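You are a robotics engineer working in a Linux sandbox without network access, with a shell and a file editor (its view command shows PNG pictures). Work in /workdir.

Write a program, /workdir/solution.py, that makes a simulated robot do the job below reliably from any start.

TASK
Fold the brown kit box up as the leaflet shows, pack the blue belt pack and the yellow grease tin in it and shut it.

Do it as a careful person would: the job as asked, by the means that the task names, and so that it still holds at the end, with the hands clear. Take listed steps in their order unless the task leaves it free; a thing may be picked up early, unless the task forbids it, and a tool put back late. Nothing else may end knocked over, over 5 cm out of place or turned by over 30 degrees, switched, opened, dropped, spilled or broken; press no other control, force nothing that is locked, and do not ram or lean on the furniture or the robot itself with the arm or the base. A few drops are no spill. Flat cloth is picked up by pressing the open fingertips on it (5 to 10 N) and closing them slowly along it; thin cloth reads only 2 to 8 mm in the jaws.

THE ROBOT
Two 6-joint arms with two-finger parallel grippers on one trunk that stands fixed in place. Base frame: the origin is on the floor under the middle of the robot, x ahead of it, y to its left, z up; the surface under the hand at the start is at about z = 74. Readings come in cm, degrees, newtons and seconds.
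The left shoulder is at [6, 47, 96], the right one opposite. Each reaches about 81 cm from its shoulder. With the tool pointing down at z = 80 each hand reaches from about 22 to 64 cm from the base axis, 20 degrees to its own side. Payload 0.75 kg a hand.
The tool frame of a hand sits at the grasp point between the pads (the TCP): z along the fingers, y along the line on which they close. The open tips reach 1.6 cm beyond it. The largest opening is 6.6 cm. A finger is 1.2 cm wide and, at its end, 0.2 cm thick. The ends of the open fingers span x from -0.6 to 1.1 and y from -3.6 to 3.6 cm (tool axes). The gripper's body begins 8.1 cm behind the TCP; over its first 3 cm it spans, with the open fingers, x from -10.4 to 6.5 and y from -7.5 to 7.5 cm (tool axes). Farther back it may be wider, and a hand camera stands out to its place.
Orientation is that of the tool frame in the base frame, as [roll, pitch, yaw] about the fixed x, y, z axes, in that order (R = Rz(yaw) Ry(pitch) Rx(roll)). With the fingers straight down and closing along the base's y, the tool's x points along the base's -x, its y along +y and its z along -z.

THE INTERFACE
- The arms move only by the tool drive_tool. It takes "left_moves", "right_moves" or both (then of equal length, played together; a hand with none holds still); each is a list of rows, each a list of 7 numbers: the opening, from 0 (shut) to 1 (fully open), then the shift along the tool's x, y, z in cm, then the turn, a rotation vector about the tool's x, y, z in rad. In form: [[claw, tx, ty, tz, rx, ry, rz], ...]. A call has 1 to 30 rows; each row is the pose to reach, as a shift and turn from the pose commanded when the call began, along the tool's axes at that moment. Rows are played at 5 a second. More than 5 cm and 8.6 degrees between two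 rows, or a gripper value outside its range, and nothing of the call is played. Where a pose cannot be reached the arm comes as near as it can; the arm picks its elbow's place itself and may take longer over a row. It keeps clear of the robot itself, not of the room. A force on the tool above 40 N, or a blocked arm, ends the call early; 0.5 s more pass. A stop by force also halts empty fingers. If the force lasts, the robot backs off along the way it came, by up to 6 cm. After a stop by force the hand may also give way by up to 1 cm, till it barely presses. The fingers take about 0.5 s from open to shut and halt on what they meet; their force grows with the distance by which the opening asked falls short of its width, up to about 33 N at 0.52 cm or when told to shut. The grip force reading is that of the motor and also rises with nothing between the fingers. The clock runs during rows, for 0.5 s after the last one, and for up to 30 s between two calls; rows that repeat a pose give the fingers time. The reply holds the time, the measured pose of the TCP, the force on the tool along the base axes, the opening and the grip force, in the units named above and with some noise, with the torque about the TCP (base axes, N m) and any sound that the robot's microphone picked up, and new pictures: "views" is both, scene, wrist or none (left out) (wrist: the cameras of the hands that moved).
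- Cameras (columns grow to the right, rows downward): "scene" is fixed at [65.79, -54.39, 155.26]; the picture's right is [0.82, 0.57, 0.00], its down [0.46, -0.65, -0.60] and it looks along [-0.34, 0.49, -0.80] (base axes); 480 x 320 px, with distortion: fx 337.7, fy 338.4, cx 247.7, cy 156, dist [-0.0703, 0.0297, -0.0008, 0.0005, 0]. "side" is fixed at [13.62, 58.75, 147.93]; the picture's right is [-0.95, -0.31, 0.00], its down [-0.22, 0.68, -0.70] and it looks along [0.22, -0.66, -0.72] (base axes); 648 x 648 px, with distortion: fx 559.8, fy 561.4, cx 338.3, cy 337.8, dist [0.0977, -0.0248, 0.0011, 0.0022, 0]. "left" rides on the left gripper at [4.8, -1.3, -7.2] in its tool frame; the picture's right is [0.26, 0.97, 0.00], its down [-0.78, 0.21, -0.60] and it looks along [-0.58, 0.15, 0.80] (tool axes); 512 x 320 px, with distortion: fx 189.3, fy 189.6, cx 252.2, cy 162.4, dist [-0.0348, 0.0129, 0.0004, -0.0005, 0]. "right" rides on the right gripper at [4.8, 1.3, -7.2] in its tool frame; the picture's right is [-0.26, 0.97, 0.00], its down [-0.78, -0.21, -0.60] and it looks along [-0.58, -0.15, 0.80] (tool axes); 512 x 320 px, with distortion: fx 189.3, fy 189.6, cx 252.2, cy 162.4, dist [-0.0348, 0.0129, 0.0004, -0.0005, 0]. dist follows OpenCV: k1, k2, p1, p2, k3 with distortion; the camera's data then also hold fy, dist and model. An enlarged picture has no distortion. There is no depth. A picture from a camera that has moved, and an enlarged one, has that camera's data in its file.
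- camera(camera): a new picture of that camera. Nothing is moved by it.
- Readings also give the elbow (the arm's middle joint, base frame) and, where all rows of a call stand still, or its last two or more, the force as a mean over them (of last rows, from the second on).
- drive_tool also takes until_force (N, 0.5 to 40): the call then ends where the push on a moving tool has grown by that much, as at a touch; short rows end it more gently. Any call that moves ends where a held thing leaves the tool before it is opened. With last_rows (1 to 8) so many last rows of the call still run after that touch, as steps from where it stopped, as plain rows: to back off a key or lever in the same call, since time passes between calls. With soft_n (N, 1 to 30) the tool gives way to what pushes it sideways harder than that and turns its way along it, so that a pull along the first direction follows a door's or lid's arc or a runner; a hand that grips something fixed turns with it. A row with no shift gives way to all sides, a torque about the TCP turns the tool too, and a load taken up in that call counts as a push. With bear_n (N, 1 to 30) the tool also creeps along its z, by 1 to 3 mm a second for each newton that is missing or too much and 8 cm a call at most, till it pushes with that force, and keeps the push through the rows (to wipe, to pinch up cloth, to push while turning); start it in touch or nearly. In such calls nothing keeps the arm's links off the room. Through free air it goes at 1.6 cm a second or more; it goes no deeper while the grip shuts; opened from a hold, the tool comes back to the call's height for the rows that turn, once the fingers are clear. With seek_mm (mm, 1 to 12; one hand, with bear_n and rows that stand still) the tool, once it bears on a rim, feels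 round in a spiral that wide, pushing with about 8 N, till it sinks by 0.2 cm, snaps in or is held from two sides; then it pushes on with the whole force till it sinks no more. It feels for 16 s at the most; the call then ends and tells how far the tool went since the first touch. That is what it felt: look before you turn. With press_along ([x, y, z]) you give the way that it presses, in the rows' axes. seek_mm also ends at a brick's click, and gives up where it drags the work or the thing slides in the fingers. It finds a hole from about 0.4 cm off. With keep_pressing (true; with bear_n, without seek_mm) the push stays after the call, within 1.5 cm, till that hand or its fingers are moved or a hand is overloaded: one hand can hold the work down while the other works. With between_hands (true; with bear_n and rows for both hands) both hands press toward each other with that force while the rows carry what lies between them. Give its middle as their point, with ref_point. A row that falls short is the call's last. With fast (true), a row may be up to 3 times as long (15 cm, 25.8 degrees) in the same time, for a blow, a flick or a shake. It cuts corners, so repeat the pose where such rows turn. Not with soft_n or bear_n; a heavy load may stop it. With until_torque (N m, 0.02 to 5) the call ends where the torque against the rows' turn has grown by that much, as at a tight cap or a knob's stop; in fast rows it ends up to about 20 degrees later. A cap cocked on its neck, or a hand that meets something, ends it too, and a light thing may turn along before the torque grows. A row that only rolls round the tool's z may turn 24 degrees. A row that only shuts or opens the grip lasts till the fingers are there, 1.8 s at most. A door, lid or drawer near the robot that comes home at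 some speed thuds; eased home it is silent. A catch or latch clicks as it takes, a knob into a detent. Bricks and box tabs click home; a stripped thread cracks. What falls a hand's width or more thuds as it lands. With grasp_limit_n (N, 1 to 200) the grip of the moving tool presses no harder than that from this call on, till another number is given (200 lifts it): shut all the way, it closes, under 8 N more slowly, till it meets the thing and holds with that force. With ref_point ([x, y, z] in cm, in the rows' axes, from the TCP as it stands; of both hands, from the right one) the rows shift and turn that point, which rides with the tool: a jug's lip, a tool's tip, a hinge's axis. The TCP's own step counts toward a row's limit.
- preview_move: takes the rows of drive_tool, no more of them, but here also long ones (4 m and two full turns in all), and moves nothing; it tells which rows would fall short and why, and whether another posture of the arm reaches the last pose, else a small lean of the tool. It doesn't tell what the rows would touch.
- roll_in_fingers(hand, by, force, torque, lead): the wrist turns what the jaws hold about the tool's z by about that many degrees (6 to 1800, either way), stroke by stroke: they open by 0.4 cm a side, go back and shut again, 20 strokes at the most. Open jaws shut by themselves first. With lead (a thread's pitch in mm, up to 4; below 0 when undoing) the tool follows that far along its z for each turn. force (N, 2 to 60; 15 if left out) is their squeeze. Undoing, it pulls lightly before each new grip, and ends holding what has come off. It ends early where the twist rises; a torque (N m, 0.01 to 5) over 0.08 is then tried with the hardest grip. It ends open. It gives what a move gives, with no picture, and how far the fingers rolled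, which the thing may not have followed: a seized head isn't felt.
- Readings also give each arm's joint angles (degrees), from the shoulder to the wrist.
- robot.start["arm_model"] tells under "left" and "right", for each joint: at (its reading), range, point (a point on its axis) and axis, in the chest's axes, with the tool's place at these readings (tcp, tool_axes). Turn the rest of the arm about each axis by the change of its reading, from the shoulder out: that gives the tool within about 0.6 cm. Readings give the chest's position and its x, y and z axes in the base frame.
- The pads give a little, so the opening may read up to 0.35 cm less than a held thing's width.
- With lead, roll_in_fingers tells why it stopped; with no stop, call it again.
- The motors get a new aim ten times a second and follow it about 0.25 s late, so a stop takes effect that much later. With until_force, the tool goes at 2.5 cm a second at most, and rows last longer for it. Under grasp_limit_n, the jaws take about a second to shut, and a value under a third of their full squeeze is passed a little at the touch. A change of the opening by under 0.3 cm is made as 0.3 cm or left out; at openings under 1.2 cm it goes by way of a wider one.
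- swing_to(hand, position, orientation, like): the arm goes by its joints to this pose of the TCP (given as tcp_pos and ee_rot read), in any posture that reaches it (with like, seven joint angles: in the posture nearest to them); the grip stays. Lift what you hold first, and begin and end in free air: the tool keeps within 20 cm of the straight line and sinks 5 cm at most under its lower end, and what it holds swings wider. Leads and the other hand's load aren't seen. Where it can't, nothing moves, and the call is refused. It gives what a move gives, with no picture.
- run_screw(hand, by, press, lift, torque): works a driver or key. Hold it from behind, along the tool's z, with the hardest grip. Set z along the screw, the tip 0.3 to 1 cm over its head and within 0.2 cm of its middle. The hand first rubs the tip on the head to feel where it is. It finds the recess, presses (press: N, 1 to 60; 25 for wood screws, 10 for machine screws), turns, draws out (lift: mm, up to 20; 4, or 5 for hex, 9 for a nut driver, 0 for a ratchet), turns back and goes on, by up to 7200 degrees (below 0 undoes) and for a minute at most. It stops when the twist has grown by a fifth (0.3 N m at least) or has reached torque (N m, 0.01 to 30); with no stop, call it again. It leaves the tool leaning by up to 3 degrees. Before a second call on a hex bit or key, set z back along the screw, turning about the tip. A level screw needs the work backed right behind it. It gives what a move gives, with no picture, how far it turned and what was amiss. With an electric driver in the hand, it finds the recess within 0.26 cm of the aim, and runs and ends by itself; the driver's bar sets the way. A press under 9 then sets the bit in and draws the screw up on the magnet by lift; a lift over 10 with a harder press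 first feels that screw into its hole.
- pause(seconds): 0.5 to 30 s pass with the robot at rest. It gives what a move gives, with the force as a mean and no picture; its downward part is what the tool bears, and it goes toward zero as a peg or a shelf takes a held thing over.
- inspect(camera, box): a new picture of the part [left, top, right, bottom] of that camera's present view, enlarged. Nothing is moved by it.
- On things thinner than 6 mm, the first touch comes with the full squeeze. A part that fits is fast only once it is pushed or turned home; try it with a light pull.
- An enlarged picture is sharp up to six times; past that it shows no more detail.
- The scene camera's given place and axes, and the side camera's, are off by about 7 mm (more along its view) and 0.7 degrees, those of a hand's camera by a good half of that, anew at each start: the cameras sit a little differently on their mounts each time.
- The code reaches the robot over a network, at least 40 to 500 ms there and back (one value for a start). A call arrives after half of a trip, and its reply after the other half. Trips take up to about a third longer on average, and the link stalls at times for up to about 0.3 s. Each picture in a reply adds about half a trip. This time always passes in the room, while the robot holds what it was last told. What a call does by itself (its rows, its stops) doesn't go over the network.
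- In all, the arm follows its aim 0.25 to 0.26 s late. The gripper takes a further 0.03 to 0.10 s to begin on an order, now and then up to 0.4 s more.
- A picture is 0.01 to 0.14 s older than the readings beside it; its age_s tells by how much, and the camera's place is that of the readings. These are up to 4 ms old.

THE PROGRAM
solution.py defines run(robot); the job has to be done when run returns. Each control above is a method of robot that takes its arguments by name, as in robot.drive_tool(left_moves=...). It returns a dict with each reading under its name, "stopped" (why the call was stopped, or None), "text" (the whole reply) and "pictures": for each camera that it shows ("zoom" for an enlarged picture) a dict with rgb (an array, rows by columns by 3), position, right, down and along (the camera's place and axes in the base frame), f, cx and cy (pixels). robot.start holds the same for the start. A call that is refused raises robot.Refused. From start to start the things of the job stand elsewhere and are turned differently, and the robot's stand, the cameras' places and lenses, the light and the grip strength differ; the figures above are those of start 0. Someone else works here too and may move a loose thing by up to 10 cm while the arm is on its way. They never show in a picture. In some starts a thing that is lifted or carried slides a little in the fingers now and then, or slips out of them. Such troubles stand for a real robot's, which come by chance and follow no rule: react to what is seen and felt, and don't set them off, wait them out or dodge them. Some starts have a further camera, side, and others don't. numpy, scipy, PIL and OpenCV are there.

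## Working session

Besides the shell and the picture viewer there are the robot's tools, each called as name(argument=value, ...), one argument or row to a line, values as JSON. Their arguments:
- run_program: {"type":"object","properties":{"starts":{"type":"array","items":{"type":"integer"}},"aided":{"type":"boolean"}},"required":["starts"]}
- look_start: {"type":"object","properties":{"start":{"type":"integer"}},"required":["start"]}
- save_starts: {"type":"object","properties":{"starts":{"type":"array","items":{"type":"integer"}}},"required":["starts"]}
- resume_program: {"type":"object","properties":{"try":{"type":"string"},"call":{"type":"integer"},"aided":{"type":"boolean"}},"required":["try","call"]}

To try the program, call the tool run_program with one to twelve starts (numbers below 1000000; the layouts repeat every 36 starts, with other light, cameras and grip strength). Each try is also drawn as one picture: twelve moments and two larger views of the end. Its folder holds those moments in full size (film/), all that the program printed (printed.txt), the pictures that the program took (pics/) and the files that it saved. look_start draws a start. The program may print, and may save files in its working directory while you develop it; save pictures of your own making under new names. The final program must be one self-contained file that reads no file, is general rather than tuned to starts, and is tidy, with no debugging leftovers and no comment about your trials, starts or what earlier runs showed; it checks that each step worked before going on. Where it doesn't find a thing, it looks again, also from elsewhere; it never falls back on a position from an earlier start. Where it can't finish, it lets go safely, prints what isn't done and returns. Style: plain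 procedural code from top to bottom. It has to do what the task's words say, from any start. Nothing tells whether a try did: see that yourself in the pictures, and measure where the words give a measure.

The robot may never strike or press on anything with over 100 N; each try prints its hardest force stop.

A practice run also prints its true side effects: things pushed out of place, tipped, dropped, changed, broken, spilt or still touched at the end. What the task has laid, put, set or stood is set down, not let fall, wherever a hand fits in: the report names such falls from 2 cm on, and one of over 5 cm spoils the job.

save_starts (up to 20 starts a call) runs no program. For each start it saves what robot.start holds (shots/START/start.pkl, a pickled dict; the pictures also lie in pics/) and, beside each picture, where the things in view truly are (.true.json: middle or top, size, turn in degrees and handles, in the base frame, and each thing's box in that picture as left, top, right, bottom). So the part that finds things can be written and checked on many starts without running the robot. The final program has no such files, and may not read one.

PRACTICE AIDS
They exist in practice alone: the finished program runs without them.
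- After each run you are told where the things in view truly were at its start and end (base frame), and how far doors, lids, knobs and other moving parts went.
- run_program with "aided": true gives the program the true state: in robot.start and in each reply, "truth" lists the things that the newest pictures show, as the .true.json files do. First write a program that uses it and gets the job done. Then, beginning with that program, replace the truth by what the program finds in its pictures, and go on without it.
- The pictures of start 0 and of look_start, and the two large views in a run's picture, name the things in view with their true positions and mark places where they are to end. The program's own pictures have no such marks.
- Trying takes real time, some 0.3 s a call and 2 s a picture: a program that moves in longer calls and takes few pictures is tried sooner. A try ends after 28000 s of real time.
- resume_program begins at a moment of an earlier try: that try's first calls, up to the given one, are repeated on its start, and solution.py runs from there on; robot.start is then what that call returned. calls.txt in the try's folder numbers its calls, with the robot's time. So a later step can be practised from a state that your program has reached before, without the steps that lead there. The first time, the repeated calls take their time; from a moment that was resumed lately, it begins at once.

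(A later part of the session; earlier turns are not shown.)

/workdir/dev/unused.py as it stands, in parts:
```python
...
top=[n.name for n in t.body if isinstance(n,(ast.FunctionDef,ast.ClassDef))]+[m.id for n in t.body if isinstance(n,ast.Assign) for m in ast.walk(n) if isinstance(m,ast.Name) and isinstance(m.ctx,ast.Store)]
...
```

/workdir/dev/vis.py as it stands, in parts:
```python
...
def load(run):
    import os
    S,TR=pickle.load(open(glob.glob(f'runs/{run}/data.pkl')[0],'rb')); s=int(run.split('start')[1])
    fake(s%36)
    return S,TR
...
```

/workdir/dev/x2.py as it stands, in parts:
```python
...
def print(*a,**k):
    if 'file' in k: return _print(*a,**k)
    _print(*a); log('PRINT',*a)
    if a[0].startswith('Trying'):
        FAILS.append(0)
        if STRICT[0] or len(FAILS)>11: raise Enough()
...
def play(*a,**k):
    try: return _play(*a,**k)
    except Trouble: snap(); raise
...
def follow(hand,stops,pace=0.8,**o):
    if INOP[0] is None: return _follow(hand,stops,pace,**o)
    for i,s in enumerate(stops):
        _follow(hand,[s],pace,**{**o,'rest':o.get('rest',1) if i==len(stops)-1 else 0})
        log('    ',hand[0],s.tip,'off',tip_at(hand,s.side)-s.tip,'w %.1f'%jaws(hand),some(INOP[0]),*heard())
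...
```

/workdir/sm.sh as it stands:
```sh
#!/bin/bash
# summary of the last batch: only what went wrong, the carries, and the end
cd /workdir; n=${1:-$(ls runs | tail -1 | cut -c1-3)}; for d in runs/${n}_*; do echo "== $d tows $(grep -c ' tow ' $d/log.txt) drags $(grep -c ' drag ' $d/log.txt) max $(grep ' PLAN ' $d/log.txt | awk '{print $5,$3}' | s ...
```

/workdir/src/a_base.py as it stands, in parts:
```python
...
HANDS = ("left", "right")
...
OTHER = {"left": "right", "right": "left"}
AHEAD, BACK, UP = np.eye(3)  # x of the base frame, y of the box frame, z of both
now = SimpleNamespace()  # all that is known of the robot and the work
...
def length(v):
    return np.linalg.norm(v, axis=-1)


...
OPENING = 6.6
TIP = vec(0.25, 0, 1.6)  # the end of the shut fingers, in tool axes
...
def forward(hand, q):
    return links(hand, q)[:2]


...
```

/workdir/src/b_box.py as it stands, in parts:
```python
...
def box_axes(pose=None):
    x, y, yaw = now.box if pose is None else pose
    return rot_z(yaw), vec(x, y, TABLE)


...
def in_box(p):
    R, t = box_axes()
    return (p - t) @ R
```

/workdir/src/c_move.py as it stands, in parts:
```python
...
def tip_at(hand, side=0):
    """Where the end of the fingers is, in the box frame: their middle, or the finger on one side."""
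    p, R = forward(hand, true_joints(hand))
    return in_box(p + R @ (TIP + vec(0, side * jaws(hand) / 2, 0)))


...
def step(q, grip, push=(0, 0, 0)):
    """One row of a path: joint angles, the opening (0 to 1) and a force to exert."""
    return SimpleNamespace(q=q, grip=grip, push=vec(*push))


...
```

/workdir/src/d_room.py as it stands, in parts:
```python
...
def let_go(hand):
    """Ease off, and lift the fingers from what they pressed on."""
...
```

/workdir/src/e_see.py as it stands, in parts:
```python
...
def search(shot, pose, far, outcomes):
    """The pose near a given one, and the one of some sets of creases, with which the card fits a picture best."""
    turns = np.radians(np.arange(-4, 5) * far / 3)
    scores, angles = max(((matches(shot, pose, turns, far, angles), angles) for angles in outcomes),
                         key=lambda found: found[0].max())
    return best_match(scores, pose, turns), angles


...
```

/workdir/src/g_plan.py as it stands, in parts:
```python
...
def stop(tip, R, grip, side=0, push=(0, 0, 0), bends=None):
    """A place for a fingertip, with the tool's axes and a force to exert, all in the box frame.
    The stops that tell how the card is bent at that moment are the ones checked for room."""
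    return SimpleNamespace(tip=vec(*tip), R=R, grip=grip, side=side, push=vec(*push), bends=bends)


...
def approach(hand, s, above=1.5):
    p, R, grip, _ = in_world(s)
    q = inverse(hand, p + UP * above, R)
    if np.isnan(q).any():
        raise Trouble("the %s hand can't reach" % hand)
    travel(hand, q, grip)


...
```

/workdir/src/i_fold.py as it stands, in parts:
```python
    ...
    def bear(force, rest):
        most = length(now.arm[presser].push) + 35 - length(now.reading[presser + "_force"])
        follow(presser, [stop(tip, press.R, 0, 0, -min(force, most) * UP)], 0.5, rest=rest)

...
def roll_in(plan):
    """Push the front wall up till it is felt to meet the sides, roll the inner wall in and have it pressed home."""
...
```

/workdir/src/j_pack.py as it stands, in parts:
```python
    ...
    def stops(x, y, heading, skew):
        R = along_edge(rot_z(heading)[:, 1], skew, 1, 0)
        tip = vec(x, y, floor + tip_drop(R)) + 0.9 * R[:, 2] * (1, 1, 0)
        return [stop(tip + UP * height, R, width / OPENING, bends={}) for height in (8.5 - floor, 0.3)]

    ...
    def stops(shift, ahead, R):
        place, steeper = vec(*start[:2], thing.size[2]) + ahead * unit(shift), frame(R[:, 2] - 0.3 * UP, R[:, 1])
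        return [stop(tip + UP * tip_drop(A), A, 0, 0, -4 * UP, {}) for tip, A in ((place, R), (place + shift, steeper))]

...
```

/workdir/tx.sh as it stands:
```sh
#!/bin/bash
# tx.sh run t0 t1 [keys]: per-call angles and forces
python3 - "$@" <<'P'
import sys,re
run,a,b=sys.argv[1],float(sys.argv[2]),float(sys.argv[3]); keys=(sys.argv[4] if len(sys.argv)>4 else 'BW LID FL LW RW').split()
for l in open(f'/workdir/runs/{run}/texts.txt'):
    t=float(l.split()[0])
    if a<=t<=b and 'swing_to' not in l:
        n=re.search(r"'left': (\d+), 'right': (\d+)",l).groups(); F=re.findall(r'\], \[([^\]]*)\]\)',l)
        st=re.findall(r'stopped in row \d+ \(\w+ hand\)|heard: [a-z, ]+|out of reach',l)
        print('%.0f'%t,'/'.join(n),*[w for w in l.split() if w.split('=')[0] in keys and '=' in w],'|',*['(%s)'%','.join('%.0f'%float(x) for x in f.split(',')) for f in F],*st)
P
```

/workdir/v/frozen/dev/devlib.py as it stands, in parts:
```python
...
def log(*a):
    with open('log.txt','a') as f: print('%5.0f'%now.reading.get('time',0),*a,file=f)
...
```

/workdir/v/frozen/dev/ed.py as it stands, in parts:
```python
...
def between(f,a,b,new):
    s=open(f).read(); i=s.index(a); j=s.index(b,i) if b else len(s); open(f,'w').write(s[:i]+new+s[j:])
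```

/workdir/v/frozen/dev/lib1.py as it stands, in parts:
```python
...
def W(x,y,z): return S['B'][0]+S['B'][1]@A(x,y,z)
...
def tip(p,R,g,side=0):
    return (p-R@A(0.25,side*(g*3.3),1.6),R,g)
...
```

```bash
cd /workdir && cat > dev/lk3.py <<'EOF'
import sys,re,glob,pickle,os
src=''.join(open(f).read() for f in sorted(glob.glob('/workdir/src/[a-y]_*.py'))); exec(src)
T=lambda f:float(re.findall(r'([\d.]+)\.pkl',f)[0])
for run in sorted(glob.glob('/workdir/runs/*_start*')):
    if int(os.path.basename(run)[:3])<int(sys.argv[1]) or not os.path.exists(run+'/texts.txt') or not os.path.exists(run+'/log.txt'): continue
    L=open(run+'/log.txt').read().split('\n')
    for i,l0 in enumerate(L):
        if 'PLAN front' not in l0: continue
        t0=float(l0.split()[0]); A={'l':'left','r':'right'}[l0.split()[3]]
        t1=next((float(l.split()[0]) for l in L[i+1:] if re.search('DONE|FAILED|PRINT|END',l)),None)
        cks=[f for f in glob.glob(run+'/ck_*.pkl') if T(f)<t0+30]
        if not cks or t1 is None: continue
        vars(now).update(pickle.load(open(max(cks,key=T),'rb'))); o=[]; on=False; outer=None
        for l in open(run+'/texts.txt'):
            t=float(l.split()[0])
            if t0<=t<=t1 and 'drive_tool' in l and ' W=' in l and 'WT=' in l:
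                J=re.findall(r'\((\[[^\]]*\]), (\[[^\]]*\])\)',l); W=dict(zip(HANDS,map(float,re.search(r'W=([\d.]+)/([\d.]+)',l).groups()))); P={};F={};RR={}
                for h,(q,f) in zip(HANDS,J):
                    q=np.radians(np.delete(eval(q),2))+now.arm[h].offset; p,R=forward(h,q); P[h]=in_box(p+R@TIP); F[h]=np.array(eval(f))@box_axes()[0]; RR[h]=box_axes()[0].T@R
                B=OTHER[A]
                if not on: outer=P[A][1]-W[A]/2
                if 'click' in l: on=True; o.append('ln%.0f sk%.0f x%.1f'%(np.degrees(np.arcsin(RR[B][1,2])),np.degrees(np.arcsin(RR[B][0,2])),P[B][0]))
                if on and P[B][2]<6.6 and P[B][1]<-3: o.append('%.2f/%.2f/%.0f,%.0f WT%s'%(P[B][1]-outer,P[B][2],F[B][1],F[B][2],re.search(r'WT=(\d+)',l).group(1)))
        print(os.path.basename(run)[:3],os.path.basename(run)[9:],*o[:2],'..',*o[-2:],re.findall(r'WT=\d+',L[-2]))
EOF
python3 dev/lk3.py 115
```

```text
115 101 ln-11 sk37 x-6.9 0.84/6.12/-2,31 WT80 .. 0.83/6.10/1,18 WT80 0.81/6.19/0,17 WT80 ['WT=80']
115 113 ln-11 sk37 x-6.9 1.01/5.70/-3,20 WT80 .. 0.94/5.66/-0,15 WT81 0.90/5.66/-1,15 WT81 ['WT=79']
115 125 ln-3 sk36 x-6.9 0.84/5.76/0,8 WT81 .. 0.90/5.60/4,15 WT92 0.88/5.64/1,16 WT92 ['WT=90']
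115 135 ln-34 sk-24 x7.1 0.54/5.91/8,6 WT80 .. 0.56/5.79/10,15 WT86 0.51/5.85/8,16 WT86 ['WT=89']
116 163 ln-38 sk0 x-6.9 0.64/5.67/1,2 WT80 .. 1.03/5.48/1,3 WT80 0.98/5.48/-1,18 WT80 ['WT=79']
116 172 ln-34 sk24 x-7.0 0.79/5.48/-4,23 WT82 .. 0.81/5.45/-1,13 WT84 0.85/5.40/-1,27 WT94 ['WT=94']
116 176 ln-21 sk36 x-6.9 0.64/5.84/2,6 WT81 .. 0.66/5.69/1,14 WT95 0.67/5.72/3,29 WT95 ['WT=94']
117 150 ln-37 sk12 x-7.2 1.09/5.45/1,24 WT81 .. 1.10/5.51/1,12 WT82 1.07/5.42/1,25 WT84 ['WT=83']
117 152 ln-11 sk36 x-6.8 0.53/5.83/3,29 WT83 .. 0.41/5.90/-1,13 WT85 0.53/5.69/-2,27 WT95 ['WT=94']
117 154 ln-29 sk-36 x6.8 0.91/5.71/6,4 WT80 .. 0.87/5.54/2,12 WT84 1.08/5.03/2,25 WT91 ['WT=93']
117 176 ln-21 sk36 x-7.0 0.74/5.79/0,18 WT80 .. 0.87/5.73/2,14 WT82 0.93/5.64/-2,28 WT89 ['WT=89']
118 156 ln-37 sk12 x-7.0 0.46/5.74/1,24 WT80 .. 0.58/5.59/0,12 WT80 0.59/5.45/1,25 WT89 ['WT=89']
118 158 ln-20 sk36 x-6.8 1.11/5.48/3,23 WT81 .. 1.05/5.62/2,14 WT82 1.13/5.34/0,28 WT95 ['WT=94']
118 159 ln-11 sk36 x-7.1 0.67/5.93/1,8 WT82 .. 0.74/5.72/5,17 WT95 0.71/5.73/-1,31 WT95 ['WT=92']
118 160 ln-20 sk36 x-6.8 1.09/5.28/0,16 WT80 .. 1.42/4.63/-1,8 WT79 1.41/4.65/-3,25 WT79 ['WT=78']
```

```bash
cd /workdir && cat > dev/e119.py <<'EOF'
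exec(open('dev/ed.py').read())
I='src/i_fold.py'
between(I,'def press_tabs(','def roll_in(','''def bear(hand, s, force, rest, limit=35):
    """Press down at a stop with some force, or with less if the reading would pass a limit."""
    most = length(now.arm[hand].push) + limit - length(now.reading[hand + "_force"])
    follow(hand, [stop(s.tip, s.R, 0, 0, -min(force, most) * UP)], 0.5, rest=rest)


def land_on_wall(hand, press, y):
    s = stop((press.tip[0], y, press.tip[2]), press.R, 0)
    follow(hand, [stop(s.tip + 1.2 * UP, s.R, 0)], 0.5, rest=0)
    bear(hand, s, 6, 1)
    return s


def leave_wall(hand, s):
    follow(hand, [stop(s.tip + rise * (UP - s.R[:, 2]), s.R, 0) for rise in (0.15, 1.6)], 0.6)


def seat_wall(hand, press, outer_face):
    """The tabs click before the inner wall is right down, so press it down at two more places across its top."""
    for inward in (0.7, 0.4):
        s = land_on_wall(hand, press, outer_face + inward)
        for limit in (21, 31):
            if tip_at(hand)[2] > s.tip[2] - 0.85:
                bear(hand, s, 45, 2, limit)
        leave_wall(hand, s)


def press_tabs(hand, stops, press):
    """Press on the rolled wall's top with the other hand, here and there across it and ever harder, while the jaws
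    hold it loosely, till the tabs click. The press stays on till the first hand has left."""
    presser = OTHER[hand]
    let_go(presser)
    approach(presser, press)
    outer_face = tip_at(hand, -stops[0].side)[1]
    for inward in (0.7, 0.4, 1.0, 0.15, 1.3):
        s = land_on_wall(presser, press, outer_face + inward)
        for force, width in ((20, 1.0), (27, 1.0), (31, 0.6), (31, 1.05), (35, 0.6), (35, 1.05)):
            if now.clicks < 2 and tip_at(presser)[2] > s.tip[2] - 0.85:
                play({hand: [step(now.arm[hand].q, width / OPENING)]}, rest=2)
                bear(presser, s, force, 2)
        if now.clicks >= 2:
            bear(presser, s, 15, 0)
            outer_face = tip_at(hand, -stops[0].side)[1]
            follow(hand, stops[1:], rest=0)
            bear(presser, s, 32, 2)
            leave_wall(presser, s)
            return seat_wall(presser, press, outer_face)
        leave_wall(presser, s)


''')
EOF
python3 dev/e119.py && python3 dev/unused.py && ./mk.sh dev/x2.py; grep -n "flap" runs/118_start158/log.txt | cut -c1-140; ./tx.sh 118_start158 712 737 "FL LID"; grep -B3 -A8 "Trying" runs/118_start159/log.txt | cut -c1-140
```

```text
unused top ['run']
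pack_job ['state']
unused attrs {None}
bad blank runs 0 2315
36:  709 PLAN flap l 2.1 (0,32.5) (-0.2,-0.1) 1 hold (-6,19.5) (0.5,0.5)
40:  740 FAILED flap  (37,-4,360) e(0.1,0.4,-0.2)
43:  789 PLAN flap l 1.6 (0,32.5) (-0.2,-0.1) -1 hold (-3,16.5) (0.7,-0.1)
45:  827   read_box failed 46 left flap share 0.96 247 [0.   3.02]
46:  832 FAILED flap  (44,-16,373) e(0.3,0.8,0.2)
52:  921 PLAN flap l 1.7 (0,32.5) (-0,-0.2) 1 hold (0,16.5) (0,0.7)
55:  964 DONE flap FL=67/68 (42,-15,360) e(0.4,0.9,0.5)
716 20/0 | (1,-2,1) (2,9,10)
717 4/0 | (1,-1,2) (3,9,10)
718 3/3 | (-6,5,2) (0,1,10)
720 5/5 | (-1,2,-4) (2,-4,9)
722 7/7 | (5,-4,-4) (2,6,10)
723 5/0 | (-3,1,3) (2,8,11)
724 3/3 | (-3,3,1) (1,1,12)
726 6/6 | (1,0,-3) (3,1,8)
728 8/8 | (6,-4,-3) (0,4,12)
730 5/0 | (-4,3,5) (0,4,12)
731 3/3 | (-4,3,2) (0,-0,11)
733 6/6 | (-1,1,-4) (-0,-9,9)
735 8/8 | (5,-4,-2) (1,6,10)
  288 PLAN e++ l 0.6 (11.5,10.9) (-0,-0) 0 hold (-6,-2) (-0.3,0.6)
  328 DONE e++ RS=84/92 RB=92/90 (35,5,15) e(-0.1,0.1,-0.2)
  328 PLAN e-- r 1.2 (-11.7,-10.8) (-0,-0) 0 hold (-3,5.5) (-0.4,-0.3)
  377 PRINT Trying again, since a hand was stopped in row 14 (right hand): the force on the tool passed its limit at 40 N (the readings are 
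  381   read_box failed 30 right e-- share 0.97 189 [ 0.   -0.08]
  387   read_box failed 31 right e-- share 0.93 150 [4. 0.]
  401   read_box failed 32 left e-- share 0.83 170 [16.    0.64]
  406   read_box failed 33 right e-- share 0.93 188 [ 0.   -0.09]
  410 PLAN e-- r 1.2 (-5.7,-10.2) (-0,-0) 0 hold (-6,5.5) (-0.4,-0.6)
  462 DONE e-- LS=86/84 RS=84/85 LF=93/90 (37,6,26) e(-0.1,-0.1,0.2)
  462 SLIDE to (35.9,0.1,-8.8)
  495   tow (36,0,-9) e(-0.4,-0.0,0.2)
```

run_program(
  starts=[164,165,167,168],
  aided=true,
)

```text
start 164: the program ran to its end; ended at 1326 s after 472 calls; force stops 0; side effects: none; picture: runs/119_start164/film.png
truly, at the start (base frame, cm): brown kit box middle [40.8, 4.3, 74.1], turned -29.0 degrees; blue belt pack middle [38.6, -22.1, 75.0], turned -156.0 degrees; brown kit box inside top [40.9, 4.5, 74.3], turned -29.0 degrees; yellow grease tin middle [50.8, -35.7, 75.0], turned 73.0 degrees; brown kit box left side middle [30.5, 10.1, 74.1], turned to -0.0 degrees (shut 90.0, open 0.0); brown kit box left back ear middle [35.5, 19.0, 74.1], turned to 0.0 degrees (shut 90.0, open 0.0); brown kit box left front ear middle [25.5, 1.1, 74.1], turned to -0.0 degrees (shut 90.0, open 0.0); brown kit box back wall middle [45.8, 13.3, 74.1], turned to -0.0 degrees (shut 90.0, open 0.0); brown kit box front wall middle [35.8, -4.7, 74.1], turned to -0.0 degrees (shut 90.0, open 0.0); brown kit box right front ear middle [46.1, -10.4, 74.1], turned to -0.0 degrees (shut 90.0, open 0.0); brown kit box wall top middle [34.3, -7.3, 74.1], turned to -0.0 degrees (shut 90.0, open 0.0); brown kit box inner wall middle [32.9, -9.9, 74.1], turned to -0.0 degrees (shut 90.0, open 0.0); brown kit box right side middle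 [51.1, -1.4, 74.1], turned to -0.0 degrees (shut 90.0, open 0.0); brown kit box left lid wing middle [41.4, 27.4, 74.1], turned to 0.0 degrees (shut 90.0, open 0.0); brown kit box lid middle [50.6, 21.9, 74.1], turned to 0.0 degrees (shut 90.0, open 0.0); brown kit box right back ear middle [56.1, 7.5, 74.1], turned to 0.0 degrees (shut 90.0, open 0.0)
truly, at the end (base frame, cm): brown kit box middle [48.7, 7.1, 74.1], turned -15.0 degrees; blue belt pack middle [42.9, 9.3, 75.3], turned 75.0 degrees; brown kit box inside top [48.7, 7.3, 74.3], turned -15.0 degrees; yellow grease tin middle [47.9, 8.8, 75.3], turned -3.0 degrees; brown kit box left back ear middle [44.6, 15.8, 76.8], turned to 89.5 degrees (shut 90.0, open 0.0); brown kit box left lid wing middle [40.3, 9.9, 77.1], turned to 88.1 degrees (shut 90.0, open 0.0); brown kit box left side middle [39.8, 9.5, 76.8], turned to 89.7 degrees (shut 90.0, open 0.0); brown kit box back wall middle [50.7, 14.6, 76.8], turned to 87.8 degrees (shut 90.0, open 0.0); brown kit box lid middle [48.9, 7.8, 79.1], turned to 94.8 degrees (shut 90.0, open 0.0); brown kit box right back ear middle [56.6, 12.6, 76.8], turned to 89.5 degrees (shut 90.0, open 0.0); brown kit box left front ear middle [40.8, 1.7, 76.8], turned to 89.6 degrees (shut 90.0, open 0.0); brown kit box wall top middle [46.8, 0.0, 79.5], turned to 89.3 degrees (shut 90.0, open 0.0)
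truly, parts that move: brown kit box left side turns from 90 (shut) to 0 (open) degrees: -0 at the start, -0 to 161.8 on the way, 89.7 at the end; brown kit box left back ear turns from 90 (shut) to 0 (open) degrees: 0 at the start, -78.9 to 172 on the way, 89.5 at the end; brown kit box left front ear turns from 90 (shut) to 0 (open) degrees: -0 at the start, -78.9 to 172 on the way, 89.6 at the end; brown kit box back wall turns from 90 (shut) to 0 (open) degrees: -0 at the start, -0.7 to 90.5 on the way, 87.8 at the end; brown kit box front wall turns from 90 (shut) to 0 (open) degrees: -0 at the start, -0.1 to 90.6 on the way, 89.5 at the end; brown kit box right front ear turns from 90 (shut) to 0 (open) degrees: -0 at the start, -75.7 to 172 on the way, 89.6 at the end; brown kit box wall top turns from 90 (shut) to 0 (open) degrees: -0 at the start, -0 to 94 on the way, 89.3 at the end; brown kit box inner wall turns from 90 (shut) to 0 (open) degrees: -0 at the start, -0 to 127.1 on the way, 90 at the end
The box is folded, packed and shut.

start 165: the program ran to its end; ended at 1144 s after 446 calls; force stops 0; side effects: none; picture: runs/119_start165/film.png
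truly, at the start (base frame, cm): brown kit box middle [44.0, -1.0, 74.1], turned 17.0 degrees; blue belt pack middle [26.8, -40.3, 75.0], turned 162.0 degrees; brown kit box inside top [43.9, -0.8, 74.3], turned 17.0 degrees; yellow grease tin middle [37.9, -25.3, 75.0], turned 99.0 degrees; brown kit box left back ear middle [29.7, 5.3, 74.1], turned to 0.0 degrees (shut 90.0, open 0.0); brown kit box left side middle [32.7, -4.5, 74.1], turned to 0.0 degrees (shut 90.0, open 0.0); brown kit box back wall middle [40.9, 8.9, 74.1], turned to -0.0 degrees (shut 90.0, open 0.0); brown kit box left lid wing middle [27.7, 15.3, 74.1], turned to 0.0 degrees (shut 90.0, open 0.0); brown kit box lid middle [38.0, 18.2, 74.1], turned to 0.0 degrees (shut 90.0, open 0.0); brown kit box left front ear middle [35.8, -14.3, 74.1], turned to -0.0 degrees (shut 90.0, open 0.0); brown kit box front wall middle [47.1, -10.8, 74.1], turned to -0.0 degrees (shut 90.0, open 0.0); brown kit box right back ear middle [52.2, 12.3, 74.1], turned to 0.0 degrees (shut 90.0, open 0.0); brown kit box right side middle [55.3, 2.5, 74.1], turned to 0.0 degrees (shut 90.0, open 0.0); brown kit box wall top middle [48.0, -13.7, 74.1], turned to -0.0 degrees (shut 90.0, open 0.0); brown kit box right lid wing middle [48.1, 21.7, 74.1], turned to 0.0 degrees (shut 90.0, open 0.0); brown kit box lid flap middle [35.2, 27.1, 74.1], turned to 0.0 degrees (shut 90.0, open 0.0)
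truly, at the end (base frame, cm): brown kit box middle [41.1, 3.3, 74.1], turned -9.0 degrees; blue belt pack middle [37.7, 4.5, 75.3], turned -99.0 degrees; brown kit box inside top [41.1, 3.4, 74.3], turned -9.0 degrees; brown kit box left back ear middle [36.1, 11.5, 76.8], turned to 89.5 degrees (shut 90.0, open 0.0); brown kit box back wall middle [42.3, 10.9, 76.8], turned to 87.7 degrees (shut 90.0, open 0.0); brown kit box wall top middle [40.0, -4.0, 79.4], turned to 94.0 degrees (shut 90.0, open 0.0); brown kit box left lid wing middle [32.6, 5.0, 77.2], turned to 89.2 degrees (shut 90.0, open 0.0); brown kit box left side middle [32.1, 4.7, 76.8], turned to 90.0 degrees (shut 90.0, open 0.0); brown kit box front wall middle [39.9, -4.3, 76.8], turned to 89.5 degrees (shut 90.0, open 0.0); brown kit box left front ear middle [33.8, -3.0, 76.8], turned to 89.6 degrees (shut 90.0, open 0.0); brown kit box right back ear middle [48.4, 9.6, 76.8], turned to 89.5 degrees (shut 90.0, open 0.0); brown kit box lid middle [41.2, 4.0, 79.3], turned to 93.8 degrees (shut 90.0, open 0.0); brown kit box inner wall middle [40.0, -3.6, 76.8], turned to 85.2 degrees (shut 90.0, open 0.0); brown kit box lid flap middle [40.1, -3.2, 76.9], turned to 85.9 degrees (shut 90.0, open 0.0); brown kit box right front ear middle [46.1, -5.0, 76.8], turned to 89.6 degrees (shut 90.0, open 0.0)
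truly, parts that move: brown kit box left back ear turns from 90 (shut) to 0 (open) degrees: 0 at the start, -76.7 to 172 on the way, 89.5 at the end; brown kit box left side turns from 90 (shut) to 0 (open) degrees: 0 at the start, 0 to 160.7 on the way, 90 at the end; brown kit box back wall turns from 90 (shut) to 0 (open) degrees: -0 at the start, -0.7 to 90.5 on the way, 87.7 at the end; brown kit box left lid wing turns from 90 (shut) to 0 (open) degrees: 0 at the start, -0.1 to 170.4 on the way, 89.2 at the end; brown kit box lid turns from 90 (shut) to 0 (open) degrees: 0 at the start, -0.3 to 93.8 on the way, 93.8 at the end; brown kit box left front ear turns from 90 (shut) to 0 (open) degrees: -0 at the start, -76.8 to 172 on the way, 89.6 at the end; brown kit box front wall turns from 90 (shut) to 0 (open) degrees: -0 at the start, -0.1 to 90.5 on the way, 89.5 at the end; brown kit box right back ear turns from 90 (shut) to 0 (open) degrees: 0 at the start, -74.5 to 172 on the way, 89.5 at the end
The box is folded, packed and shut.

start 167: the program ran to its end; ended at 967 s after 365 calls; force stops 0; side effects: none; picture: runs/119_start167/film.png
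truly, at the start (base frame, cm): brown kit box middle [36.5, 3.2, 74.1], turned 11.0 degrees; blue belt pack middle [40.3, -35.9, 75.0], turned 58.0 degrees; brown kit box inside top [36.5, 3.4, 74.3], turned 11.0 degrees; yellow grease tin middle [55.9, -21.4, 75.0], turned -32.0 degrees; brown kit box left side middle [24.9, 1.0, 74.1], turned to 0.0 degrees (shut 90.0, open 0.0); brown kit box front wall middle [38.4, -7.0, 74.1], turned to -0.0 degrees (shut 90.0, open 0.0); brown kit box back wall middle [34.6, 13.4, 74.1], turned to -0.0 degrees (shut 90.0, open 0.0); brown kit box wall top middle [38.9, -9.9, 74.1], turned to -0.0 degrees (shut 90.0, open 0.0); brown kit box right side middle [48.1, 5.4, 74.1], turned to 0.0 degrees (shut 90.0, open 0.0); brown kit box left front ear middle [26.8, -9.0, 74.1], turned to -0.0 degrees (shut 90.0, open 0.0); brown kit box left back ear middle [23.0, 11.1, 74.1], turned to 0.0 degrees (shut 90.0, open 0.0); brown kit box inner wall middle [39.5, -12.8, 74.1], turned to -0.0 degrees (shut 90.0, open 0.0); brown kit box right front ear middle [50.0, -4.7, 74.1], turned to -0.0 degrees (shut 90.0, open 0.0); brown kit box right back ear middle [46.2, 15.4, 74.1], turned to 0.0 degrees (shut 90.0, open 0.0); brown kit box lid middle [32.8, 23.0, 74.1], turned to 0.0 degrees (shut 90.0, open 0.0); brown kit box left lid wing middle [22.2, 21.4, 74.1], turned to 0.0 degrees (shut 90.0, open 0.0)
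truly, at the end (base frame, cm): brown kit box middle [45.7, 5.4, 74.1], turned -4.0 degrees; blue belt pack middle [42.0, 6.3, 75.3], turned 85.0 degrees; brown kit box inside top [45.7, 5.5, 74.3], turned -4.0 degrees; yellow grease tin middle [49.0, 5.8, 75.3], turned -83.0 degrees; brown kit box left back ear middle [39.9, 13.1, 76.8], turned to 89.5 degrees (shut 90.0, open 0.0); brown kit box back wall middle [46.2, 13.1, 76.8], turned to 87.7 degrees (shut 90.0, open 0.0); brown kit box left lid wing middle [37.0, 6.3, 77.3], turned to 89.4 degrees (shut 90.0, open 0.0); brown kit box left side middle [36.5, 6.0, 76.8], turned to 89.9 degrees (shut 90.0, open 0.0); brown kit box lid middle [45.7, 6.1, 79.3], turned to 93.4 degrees (shut 90.0, open 0.0); brown kit box right back ear middle [52.4, 12.3, 76.8], turned to 89.5 degrees (shut 90.0, open 0.0); brown kit box wall top middle [45.2, -2.0, 79.5], turned to 89.4 degrees (shut 90.0, open 0.0); brown kit box left front ear middle [39.0, -1.6, 76.8], turned to 89.6 degrees (shut 90.0, open 0.0); brown kit box front wall middle [45.1, -2.3, 76.8], turned to 89.5 degrees (shut 90.0, open 0.0); brown kit box inner wall middle [45.2, -1.6, 76.8], turned to 89.8 degrees (shut 90.0, open 0.0); brown kit box lid flap middle [45.2, -1.2, 77.0], turned to 86.4 degrees (shut 90.0, open 0.0)
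truly, parts that move: brown kit box left side turns from 90 (shut) to 0 (open) degrees: 0 at the start, 0 to 161.7 on the way, 89.9 at the end; brown kit box front wall turns from 90 (shut) to 0 (open) degrees: -0 at the start, -0.1 to 90.6 on the way, 89.5 at the end; brown kit box back wall turns from 90 (shut) to 0 (open) degrees: -0 at the start, -0.6 to 90.5 on the way, 87.7 at the end; brown kit box wall top turns from 90 (shut) to 0 (open) degrees: -0 at the start, -0 to 90.8 on the way, 89.4 at the end; brown kit box right side turns from 90 (shut) to 0 (open) degrees: 0 at the start, 0 to 159.6 on the way, 89.4 at the end; brown kit box left front ear turns from 90 (shut) to 0 (open) degrees: -0 at the start, -78.9 to 172 on the way, 89.6 at the end; brown kit box left back ear turns from 90 (shut) to 0 (open) degrees: 0 at the start, -78.9 to 172 on the way, 89.5 at the end; brown kit box inner wall turns from 90 (shut) to 0 (open) degrees: -0 at the start, -0 to 126.5 on the way, 89.8 at the end
The box is folded, packed and shut.

start 168: the program ran to its end; ended at 1210 s after 442 calls; force stops 0; side effects: none; picture: runs/119_start168/film.png
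truly, at the start (base frame, cm): brown kit box middle [36.1, 1.1, 74.1], turned -33.0 degrees; blue belt pack middle [42.5, -27.4, 75.0], turned -16.0 degrees; brown kit box inside top [36.2, 1.3, 74.3], turned -33.0 degrees; yellow grease tin middle [26.3, -27.2, 75.0], turned -48.0 degrees; brown kit box right front ear middle [40.4, -13.9, 74.1], turned to -0.0 degrees (shut 90.0, open 0.0); brown kit box left side middle [26.2, 7.6, 74.1], turned to -0.0 degrees (shut 90.0, open 0.0); brown kit box left front ear middle [20.6, -1.0, 74.1], turned to -0.0 degrees (shut 90.0, open 0.0); brown kit box front wall middle [30.5, -7.5, 74.1], turned to -0.0 degrees (shut 90.0, open 0.0); brown kit box wall top middle [28.8, -10.0, 74.1], turned to -0.0 degrees (shut 90.0, open 0.0); brown kit box inner wall middle [27.2, -12.5, 74.1], turned to -0.0 degrees (shut 90.0, open 0.0); brown kit box left back ear middle [31.8, 16.2, 74.1], turned to 0.0 degrees (shut 90.0, open 0.0); brown kit box back wall middle [41.7, 9.8, 74.1], turned to -0.0 degrees (shut 90.0, open 0.0); brown kit box right side middle [46.0, -5.3, 74.1], turned to -0.0 degrees (shut 90.0, open 0.0); brown kit box right back ear middle [51.6, 3.3, 74.1], turned to 0.0 degrees (shut 90.0, open 0.0); brown kit box left lid wing middle [38.2, 24.1, 74.1], turned to 0.0 degrees (shut 90.0, open 0.0); brown kit box lid middle [47.0, 18.0, 74.1], turned to 0.0 degrees (shut 90.0, open 0.0)
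truly, at the end (base frame, cm): brown kit box middle [40.0, -2.8, 74.1], turned -167.0 degrees; blue belt pack middle [43.6, -2.7, 75.3], turned 103.0 degrees; brown kit box inside top [40.1, -3.0, 74.3], turned -167.0 degrees; yellow grease tin middle [36.7, -3.9, 75.3], turned -65.0 degrees; brown kit box right back ear middle [35.6, -11.4, 76.8], turned to 89.5 degrees (shut 90.0, open 0.0); brown kit box back wall middle [41.7, -10.4, 76.8], turned to 87.7 degrees (shut 90.0, open 0.0); brown kit box right lid wing middle [31.6, -5.2, 77.2], turned to 88.5 degrees (shut 90.0, open 0.0); brown kit box wall top middle [38.4, 4.3, 79.5], turned to 89.8 degrees (shut 90.0, open 0.0); brown kit box right side middle [31.1, -4.8, 76.8], turned to 89.8 degrees (shut 90.0, open 0.0); brown kit box lid middle [40.2, -3.5, 79.3], turned to 93.9 degrees (shut 90.0, open 0.0); brown kit box left back ear middle [47.7, -8.7, 76.8], turned to 89.5 degrees (shut 90.0, open 0.0); brown kit box front wall middle [38.4, 4.7, 76.8], turned to 89.5 degrees (shut 90.0, open 0.0); brown kit box inner wall middle [38.5, 4.0, 76.8], turned to 89.4 degrees (shut 90.0, open 0.0); brown kit box right front ear middle [32.4, 3.0, 76.8], turned to 89.6 degrees (shut 90.0, open 0.0); brown kit box left front ear middle [44.5, 5.7, 76.8], turned to 89.6 degrees (shut 90.0, open 0.0); brown kit box lid flap middle [38.6, 3.5, 76.9], turned to 85.9 degrees (shut 90.0, open 0.0)
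truly, parts that move: brown kit box right front ear turns from 90 (shut) to 0 (open) degrees: -0 at the start, -73.8 to 172 on the way, 89.6 at the end; brown kit box left side turns from 90 (shut) to 0 (open) degrees: -0 at the start, -0 to 161.4 on the way, 89.7 at the end; brown kit box left front ear turns from 90 (shut) to 0 (open) degrees: -0 at the start, -78.9 to 172 on the way, 89.6 at the end; brown kit box front wall turns from 90 (shut) to 0 (open) degrees: -0 at the start, -0.1 to 90.6 on the way, 89.5 at the end; brown kit box wall top turns from 90 (shut) to 0 (open) degrees: -0 at the start, -0 to 90.6 on the way, 89.8 at the end; brown kit box inner wall turns from 90 (shut) to 0 (open) degrees: -0 at the start, -0 to 126 on the way, 89.4 at the end; brown kit box left back ear turns from 90 (shut) to 0 (open) degrees: 0 at the start, -78.8 to 172 on the way, 89.5 at the end; brown kit box back wall turns from 90 (shut) to 0 (open) degrees: -0 at the start, -0.7 to 90.5 on the way, 87.7 at the end
The box is folded, packed and shut.
```

```bash
cd /workdir && mkdir -p v/src_119 && cp src/*.py v/src_119/; ./sm.sh 119 170; python3 dev/lk3.py 119; grep "CARRY\|seen" runs/119_start164/log.txt | cut -c1-200; grep "CARRY" runs/119_start165/log.txt | cut -c1-200
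```

```text
== runs/119_start164 tows 11 drags 0 max 2.1 flap
  897   prise 34
 1156 FAILED lid LB=90/91 BW=88/24 LID=94/42 LW=88/87 RW=89/89 FL=86/60 (48,7,357) e(0.3,0.2,0.2)
 1167 HOLD FAILED
 1189   read_box failed 63 left None share 0.43 116 None
 1219   read_box failed 65 left None share 0.50 113 None
 1322 PRINT The box is folded, packed and shut.
 1326 END LS=90 RS=90 LF=90 RF=90 LB=90 RB=90 FW=90 WT=89 IW=90 BW=88 LID=95 LW=88 RW=89 FL=85 [([42.9, 9.3, 75.3], 75.0, 0), ([47.9, 8.8, 75.3], -3.0, 0)]
== runs/119_start165 tows 5 drags 0 max 3.2 w-
  752 FAILED w- FL=67/62 (49,-15,57) e(0.1,-0.9,-1.2)
  793   prise 0
  800   prise 0
  823 FAILED w- LW=84/80 (49,-14,59) e(0.0,-0.8,-1.5)
 1141 PRINT The box is folded, packed and shut.
 1144 END LS=90 RS=90 LF=90 RF=90 LB=90 RB=90 FW=90 WT=94 IW=85 BW=88 LID=94 LW=89 RW=93 FL=86 [([37.7, 4.5, 75.3], -99.0, 0), ([44.6, 3.8, 75.3], -25.0, 0)]
== runs/119_start167 tows 4 drags 0 max 2.6 w-
  963 PRINT The box is folded, packed and shut.
  967 END LS=90 RS=89 LF=90 RF=90 LB=90 RB=90 FW=90 WT=89 IW=90 BW=88 LID=93 LW=89 RW=89 FL=86 [([42.0, 6.3, 75.3], 85.0, 0), ([49.0, 5.8, 75.3], -83.0, 0)]
== runs/119_start168 tows 9 drags 0 max 2.1 w-
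 1206 PRINT The box is folded, packed and shut.
 1210 END LS=90 RS=90 LF=90 RF=90 LB=90 RB=90 FW=90 WT=90 IW=89 BW=88 LID=94 LW=92 RW=88 FL=86 [([43.6, -2.7, 75.3], 103.0, 0), ([36.7, -3.9, 75.3], -65.0, 0)]
119 164 ln-11 sk36 x-7.0 0.90/5.58/0,26 WT80 .. 0.53/5.62/-3,18 WT91 0.65/5.54/-4,30 WT94 ['WT=89']
119 165 ln-11 sk36 x-6.8 0.96/5.57/1,18 WT92 .. 0.42/5.64/-2,20 WT94 0.46/5.61/2,28 WT95 ['WT=94']
119 167 ln-11 sk36 x-6.9 1.06/5.74/-2,20 WT81 .. 0.41/5.84/-0,22 WT89 0.55/5.84/1,28 WT91 ['WT=89']
119 168 ln-3 sk36 x-6.9 0.90/5.80/-3,15 WT80 .. 0.38/5.79/3,20 WT89 0.39/5.75/-1,29 WT91 ['WT=90']
  958   seen r ([38.6, -22.1, 75.0], -156.0, 0) belt pack [ 39.17 -21.59  24.92] [ -16.07    2.58 -396.24]
  978 CARRY belt pack r 1.3 True [ 47.1  -11.72 511.16] [([46.5, -12.0, 75.3], 150.0, 0), ([50.8, -35.7, 75.0], 73.0, 0)]
  980   seen r ([46.5, -12.0, 75.3], 150.0, 0) belt pack [ 47.17 -12.35 150.29] [  -4.12    0.04 -270.87]
  994   seen r ([50.8, -35.7, 75.0], 73.0, 0) grease tin [ 51.29 -35.23  97.86] [ -22.09  -14.73 -323.42]
 1015 CARRY grease tin r 1.0 True [ 50.36  -5.43 511.28] [([46.5, -12.0, 75.3], 150.0, 0), ([49.6, -5.7, 75.3], 69.0, 0)]
 1017   seen r ([49.6, -5.7, 75.3], 69.0, 0) grease tin [ 50.42  -5.1  159.57] [   3.92    0.51 -261.71]
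  923 CARRY belt pack r 1.4 True [ 47.23 -16.72 148.71] [([46.7, -16.2, 75.3], -31.0, 0), ([37.9, -25.3, 75.0], 99.0, 0)]
  953 CARRY grease tin r 0.4 True [ 50.63 -10.78 148.67] [([46.7, -16.2, 75.3], -31.0, 0), ([50.0, -10.0, 75.3], 43.0, 0)]
```

```bash
cd /workdir && tail -16 runs/119_start164/log.txt | cut -c1-170; ./tx.sh 119_start164 1110 1326 "BW LID FL" | awk 'NR%1==0' | cut -c1-80 | head -90; ls runs/119_start164 runs/119_start164/pics | tr '\n' ' ' | tail -c 1500
```

```text
 1046   tow (48,8,358) e(0.1,0.7,0.9)
 1051 PLAN lid l 1.1 (0,28.7) (-0,-0.3) 0 hold (0,-6.9) (0,0.7)
 1092   lift LS=90 RS=90 LF=90 RF=90 LB=90 RB=90 FW=90 WT=92 IW=87 LW=87 RW=90 FL=62 | LS=90 RS=90 LF=90 RF=90 LB=91 RB=90 FW=90 WT=90 IW=90 BW=22 LW=87 RW=89 FL=63
 1156 FAILED lid LB=90/91 BW=88/24 LID=94/42 LW=88/87 RW=89/89 FL=86/60 (48,7,357) e(0.3,0.2,0.2)
 1156 PLAN lid l 0.7 (0,19) (-0,-0.7) 0 hold (0,-6.9) (0,0.7)
 1167 HOLD FAILED
 1167 SLIDE to (41.8,10,347.8)
 1186   tow (48,-4,362) e(0.1,-11.6,4.8)
 1189   read_box failed 63 left None share 0.43 116 None
 1216   tow (42,10,348) e(-5.8,2.7,3.8)
 1219   read_box failed 65 left None share 0.50 113 None
 1248   tow (42,10,348) e(-6.8,2.6,1.8)
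 1252 PLAN lid l 1.2 (0,19) (0.2,-0.7) 0 hold (0,-6.9) (-0.2,0.7)
 1322 DONE lid RB=90/73 WT=89/90 IW=90/90 BW=88/87 LID=95/91 FL=85/90 (49,7,345) e(0.1,0.3,0.2)
 1322 PRINT The box is folded, packed and shut.
 1326 END LS=90 RS=90 LF=90 RF=90 LB=90 RB=90 FW=90 WT=89 IW=90 BW=88 LID=95 LW=88 RW=89 FL=85 [([42.9, 9.3, 75.3], 75.0, 0), ([47.9, 8.8, 75.3], -3.0, 0)]
1116 0/30 BW=90 LID=52 FL=62 | (1,1,-3) (-6,-6,1)
1119 0/13 BW=90 LID=60 FL=114 | (0,2,-1) (-8,-10,2)
1121 6/6 BW=87 LID=65 FL=114 | (-6,5,3) (2,-2,4)
1122 2/0 BW=87 LID=65 FL=114 | (-4,6,3) (1,-2,3)
1124 2/0 BW=87 LID=66 FL=115 | (-4,5,4) (1,-1,2)
1125 2/0 BW=86 LID=69 FL=116 | (-4,7,6) (0,-3,1)
1127 6/6 BW=86 LID=74 FL=115 | (-4,5,4) (-0,-4,2)
1128 6/6 BW=86 LID=77 FL=115 | (-6,6,5) (1,-2,2)
1130 6/6 BW=87 LID=81 FL=112 | (-7,7,4) (1,-2,1)
1135 0/17 BW=87 LID=82 FL=93 | (-5,5,2) (5,3,-3)
1138 13/0 BW=88 LID=94 FL=86 | (-6,5,2) (4,4,-3)
1144 28/0 BW=88 LID=94 FL=86 | (7,-3,-0) (3,3,-3)
1149 0/19 BW=88 LID=94 FL=86 | (7,-2,0) (4,3,1)
1151 7/0 BW=88 LID=94 FL=86 | (5,-1,1) (4,2,0)
1156 0/15 BW=88 LID=94 FL=86 | (4,-0,0) (-5,-7,-1)
1161 0/13 BW=88 LID=94 FL=86 | (3,-1,0) (2,1,2)
1163 0/4 BW=88 LID=94 FL=86 | (5,-1,0) (-4,-3,6)
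1165 0/5 BW=88 LID=94 FL=86 | (2,0,-0) (-2,-4,16)
1167 8/0 BW=88 LID=94 FL=86 | (-6,6,-2) (-3,-5,16)
1170 0/6 BW=88 LID=94 FL=86 | (-4,2,-1) (4,3,-4)
1175 0/18 BW=88 LID=94 FL=86 | (-3,2,0) (4,2,1)
1178 15/0 BW=88 LID=94 FL=86 | (-5,7,1) (4,2,1)
1182 12/0 BW=88 LID=94 FL=86 | (-1,1,1) (3,2,-0)
1184 5/0 BW=88 LID=94 FL=86 | (2,-2,1) (2,1,0)
1186 5/0 BW=88 LID=94 FL=86 | (-0,0,-5) (3,2,0)
1189 9/0 BW=88 LID=94 FL=86 | (7,-6,-1) (2,2,0)
1192 0/10 BW=88 LID=94 FL=86 | (5,-7,0) (-6,-3,-1)
1195 0/7 BW=88 LID=94 FL=86 | (4,-5,-1) (3,3,1)
1197 4/0 BW=88 LID=94 FL=86 | (-5,6,1) (4,2,2)
1210 12/0 BW=90 LID=92 FL=88 | (-2,2,21) (2,3,0)
1213 13/0 BW=88 LID=93 FL=86 | (5,-7,-1) (2,1,-1)
1215 5/0 BW=88 LID=93 FL=86 | (2,-4,-1) (2,1,-0)
1216 5/0 BW=88 LID=94 FL=86 | (-0,1,-4) (2,1,0)
1219 9/0 BW=88 LID=94 FL=86 | (5,-3,0) (0,1,0)
1224 19/0 BW=88 LID=94 FL=86 | (-4,9,-1) (1,1,-0)
1229 16/0 BW=88 LID=94 FL=86 | (5,-7,-2) (1,2,-1)
1242 12/0 BW=90 LID=92 FL=88 | (-3,2,22) (1,1,0)
1245 12/0 BW=88 LID=94 FL=85 | (5,-5,-3) (1,1,-1)
1247 5/0 BW=88 LID=94 FL=85 | (4,-6,-4) (1,1,0)
1248 5/0 BW=88 LID=94 FL=85 | (-0,0,-3) (1,0,0)
1252 9/0 BW=88 LID=94 FL=85 | (4,-4,-1) (1,0,-1)
1256 17/0 BW=88 LID=94 FL=85 | (1,-1,-3) (0,-0,-1)
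1260 0/17 BW=88 LID=94 FL=85 | (1,0,-2) (-6,-5,3)
1262 0/4 BW=88 LID=94 FL=85 | (1,-1,-3) (-5,-5,3)
1264 0/5 BW=88 LID=95 FL=85 | (-0,-1,-2) (-0,-4,14)
1268 16/0 BW=88 LID=95 FL=85 | (1,-1,2) (-0,-5,15)
1272 15/0 BW=88 LID=94 FL=85 | (-6,2,2) (-0,-3,16)
1275 13/0 BW=90 LID=92 FL=88 | (-1,4,-5) (-1,-4,15)
1278 12/0 BW=87 LID=89 FL=90 | (0,1,-4) (-1,-4,14)
1285 0/30 BW=87 LID=89 FL=90 | (1,1,-4) (-7,-6,1)
1288 0/13 BW=87 LID=89 FL=90 | (1,1,-3) (-8,-7,2)
1290 6/6 BW=87 LID=89 FL=90 | (0,1,-4) (1,0,2)
1292 6/6 BW=87 LID=89 FL=90 | (-1,1,-3) (1,1,3)
1294 6/6 BW=87 LID=89 FL=90 | (-1,1,-3) (8,6,-3)
1296 6/6 BW=87 LID=90 FL=90 | (-6,4,2) (1,2,2)
1300 0/17 BW=88 LID=91 FL=89 | (-5,3,2) (6,4,-4)
1304 13/0 BW=88 LID=95 FL=85 | (-7,5,3) (5,4,-3)
1310 28/0 BW=88 LID=95 FL=85 | (0,0,-3) (4,3,-4)
1314 0/19 BW=88 LID=95 FL=85 | (0,-1,-3) (4,2,1)
1317 8/0 BW=88 LID=95 FL=85 | (5,-1,1) (3,2,1)
1322 0/15 BW=88 LID=95 FL=85 | (3,-1,-0) (-2,-2,1)
_right.png 061_right.json 061_right.png 064_right.json 064_right.png 068_right.json 068_right.png 077_right.json 077_right.png 101_right.json 101_right.png 112_right.json 112_right.png 119_left.json 119_left.png 140_left.json 140_left.png 152_left.json 152_left.png 161_right.json 161_right.png 172_right.json 172_right.png 183_left.json 183_left.png 189_right.json 189_right.png 199_right.json 199_right.png 207_left.json 207_left.png 217_left.json 217_left.png 225_right.json 225_right.png 240_right.json 240_right.png 250_left.json 250_left.png 255_right.json 255_right.png 289_right.json 289_right.png 298_right.json 298_right.png 303_left.json 303_left.png 316_left.json 316_left.png 324_left.json 324_left.png 336_left.json 336_left.png 347_right.json 347_right.png 357_left.json 357_left.png 362_right.json 362_right.png 380_right.json 380_right.png 391_right.json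 391_right.png 395_right.json 395_right.png 405_right.json 405_right.png 407_right.json 407_right.png 410_right.json 410_right.png 421_right.json 421_right.png 423_right.json 423_right.png 431_right.json 431_right.png 437_left.json 437_left.png 439_left.json 439_left.png 441_left.json 441_left.png 447_left.json 447_left.png 468_right.json 468_right.png 469_zoom.json 469_zoom.png 470_zoom.json 470_zoom.png 475_left.json 475_left.png 484_left.json 484_left.png 486_right.json 486_right.png 494_left.json 494_left.png 496_left.json 496_left.png 504_left.json 504_left.png 510_left.json 510_left.png 527_right.json 527_right.png 
```

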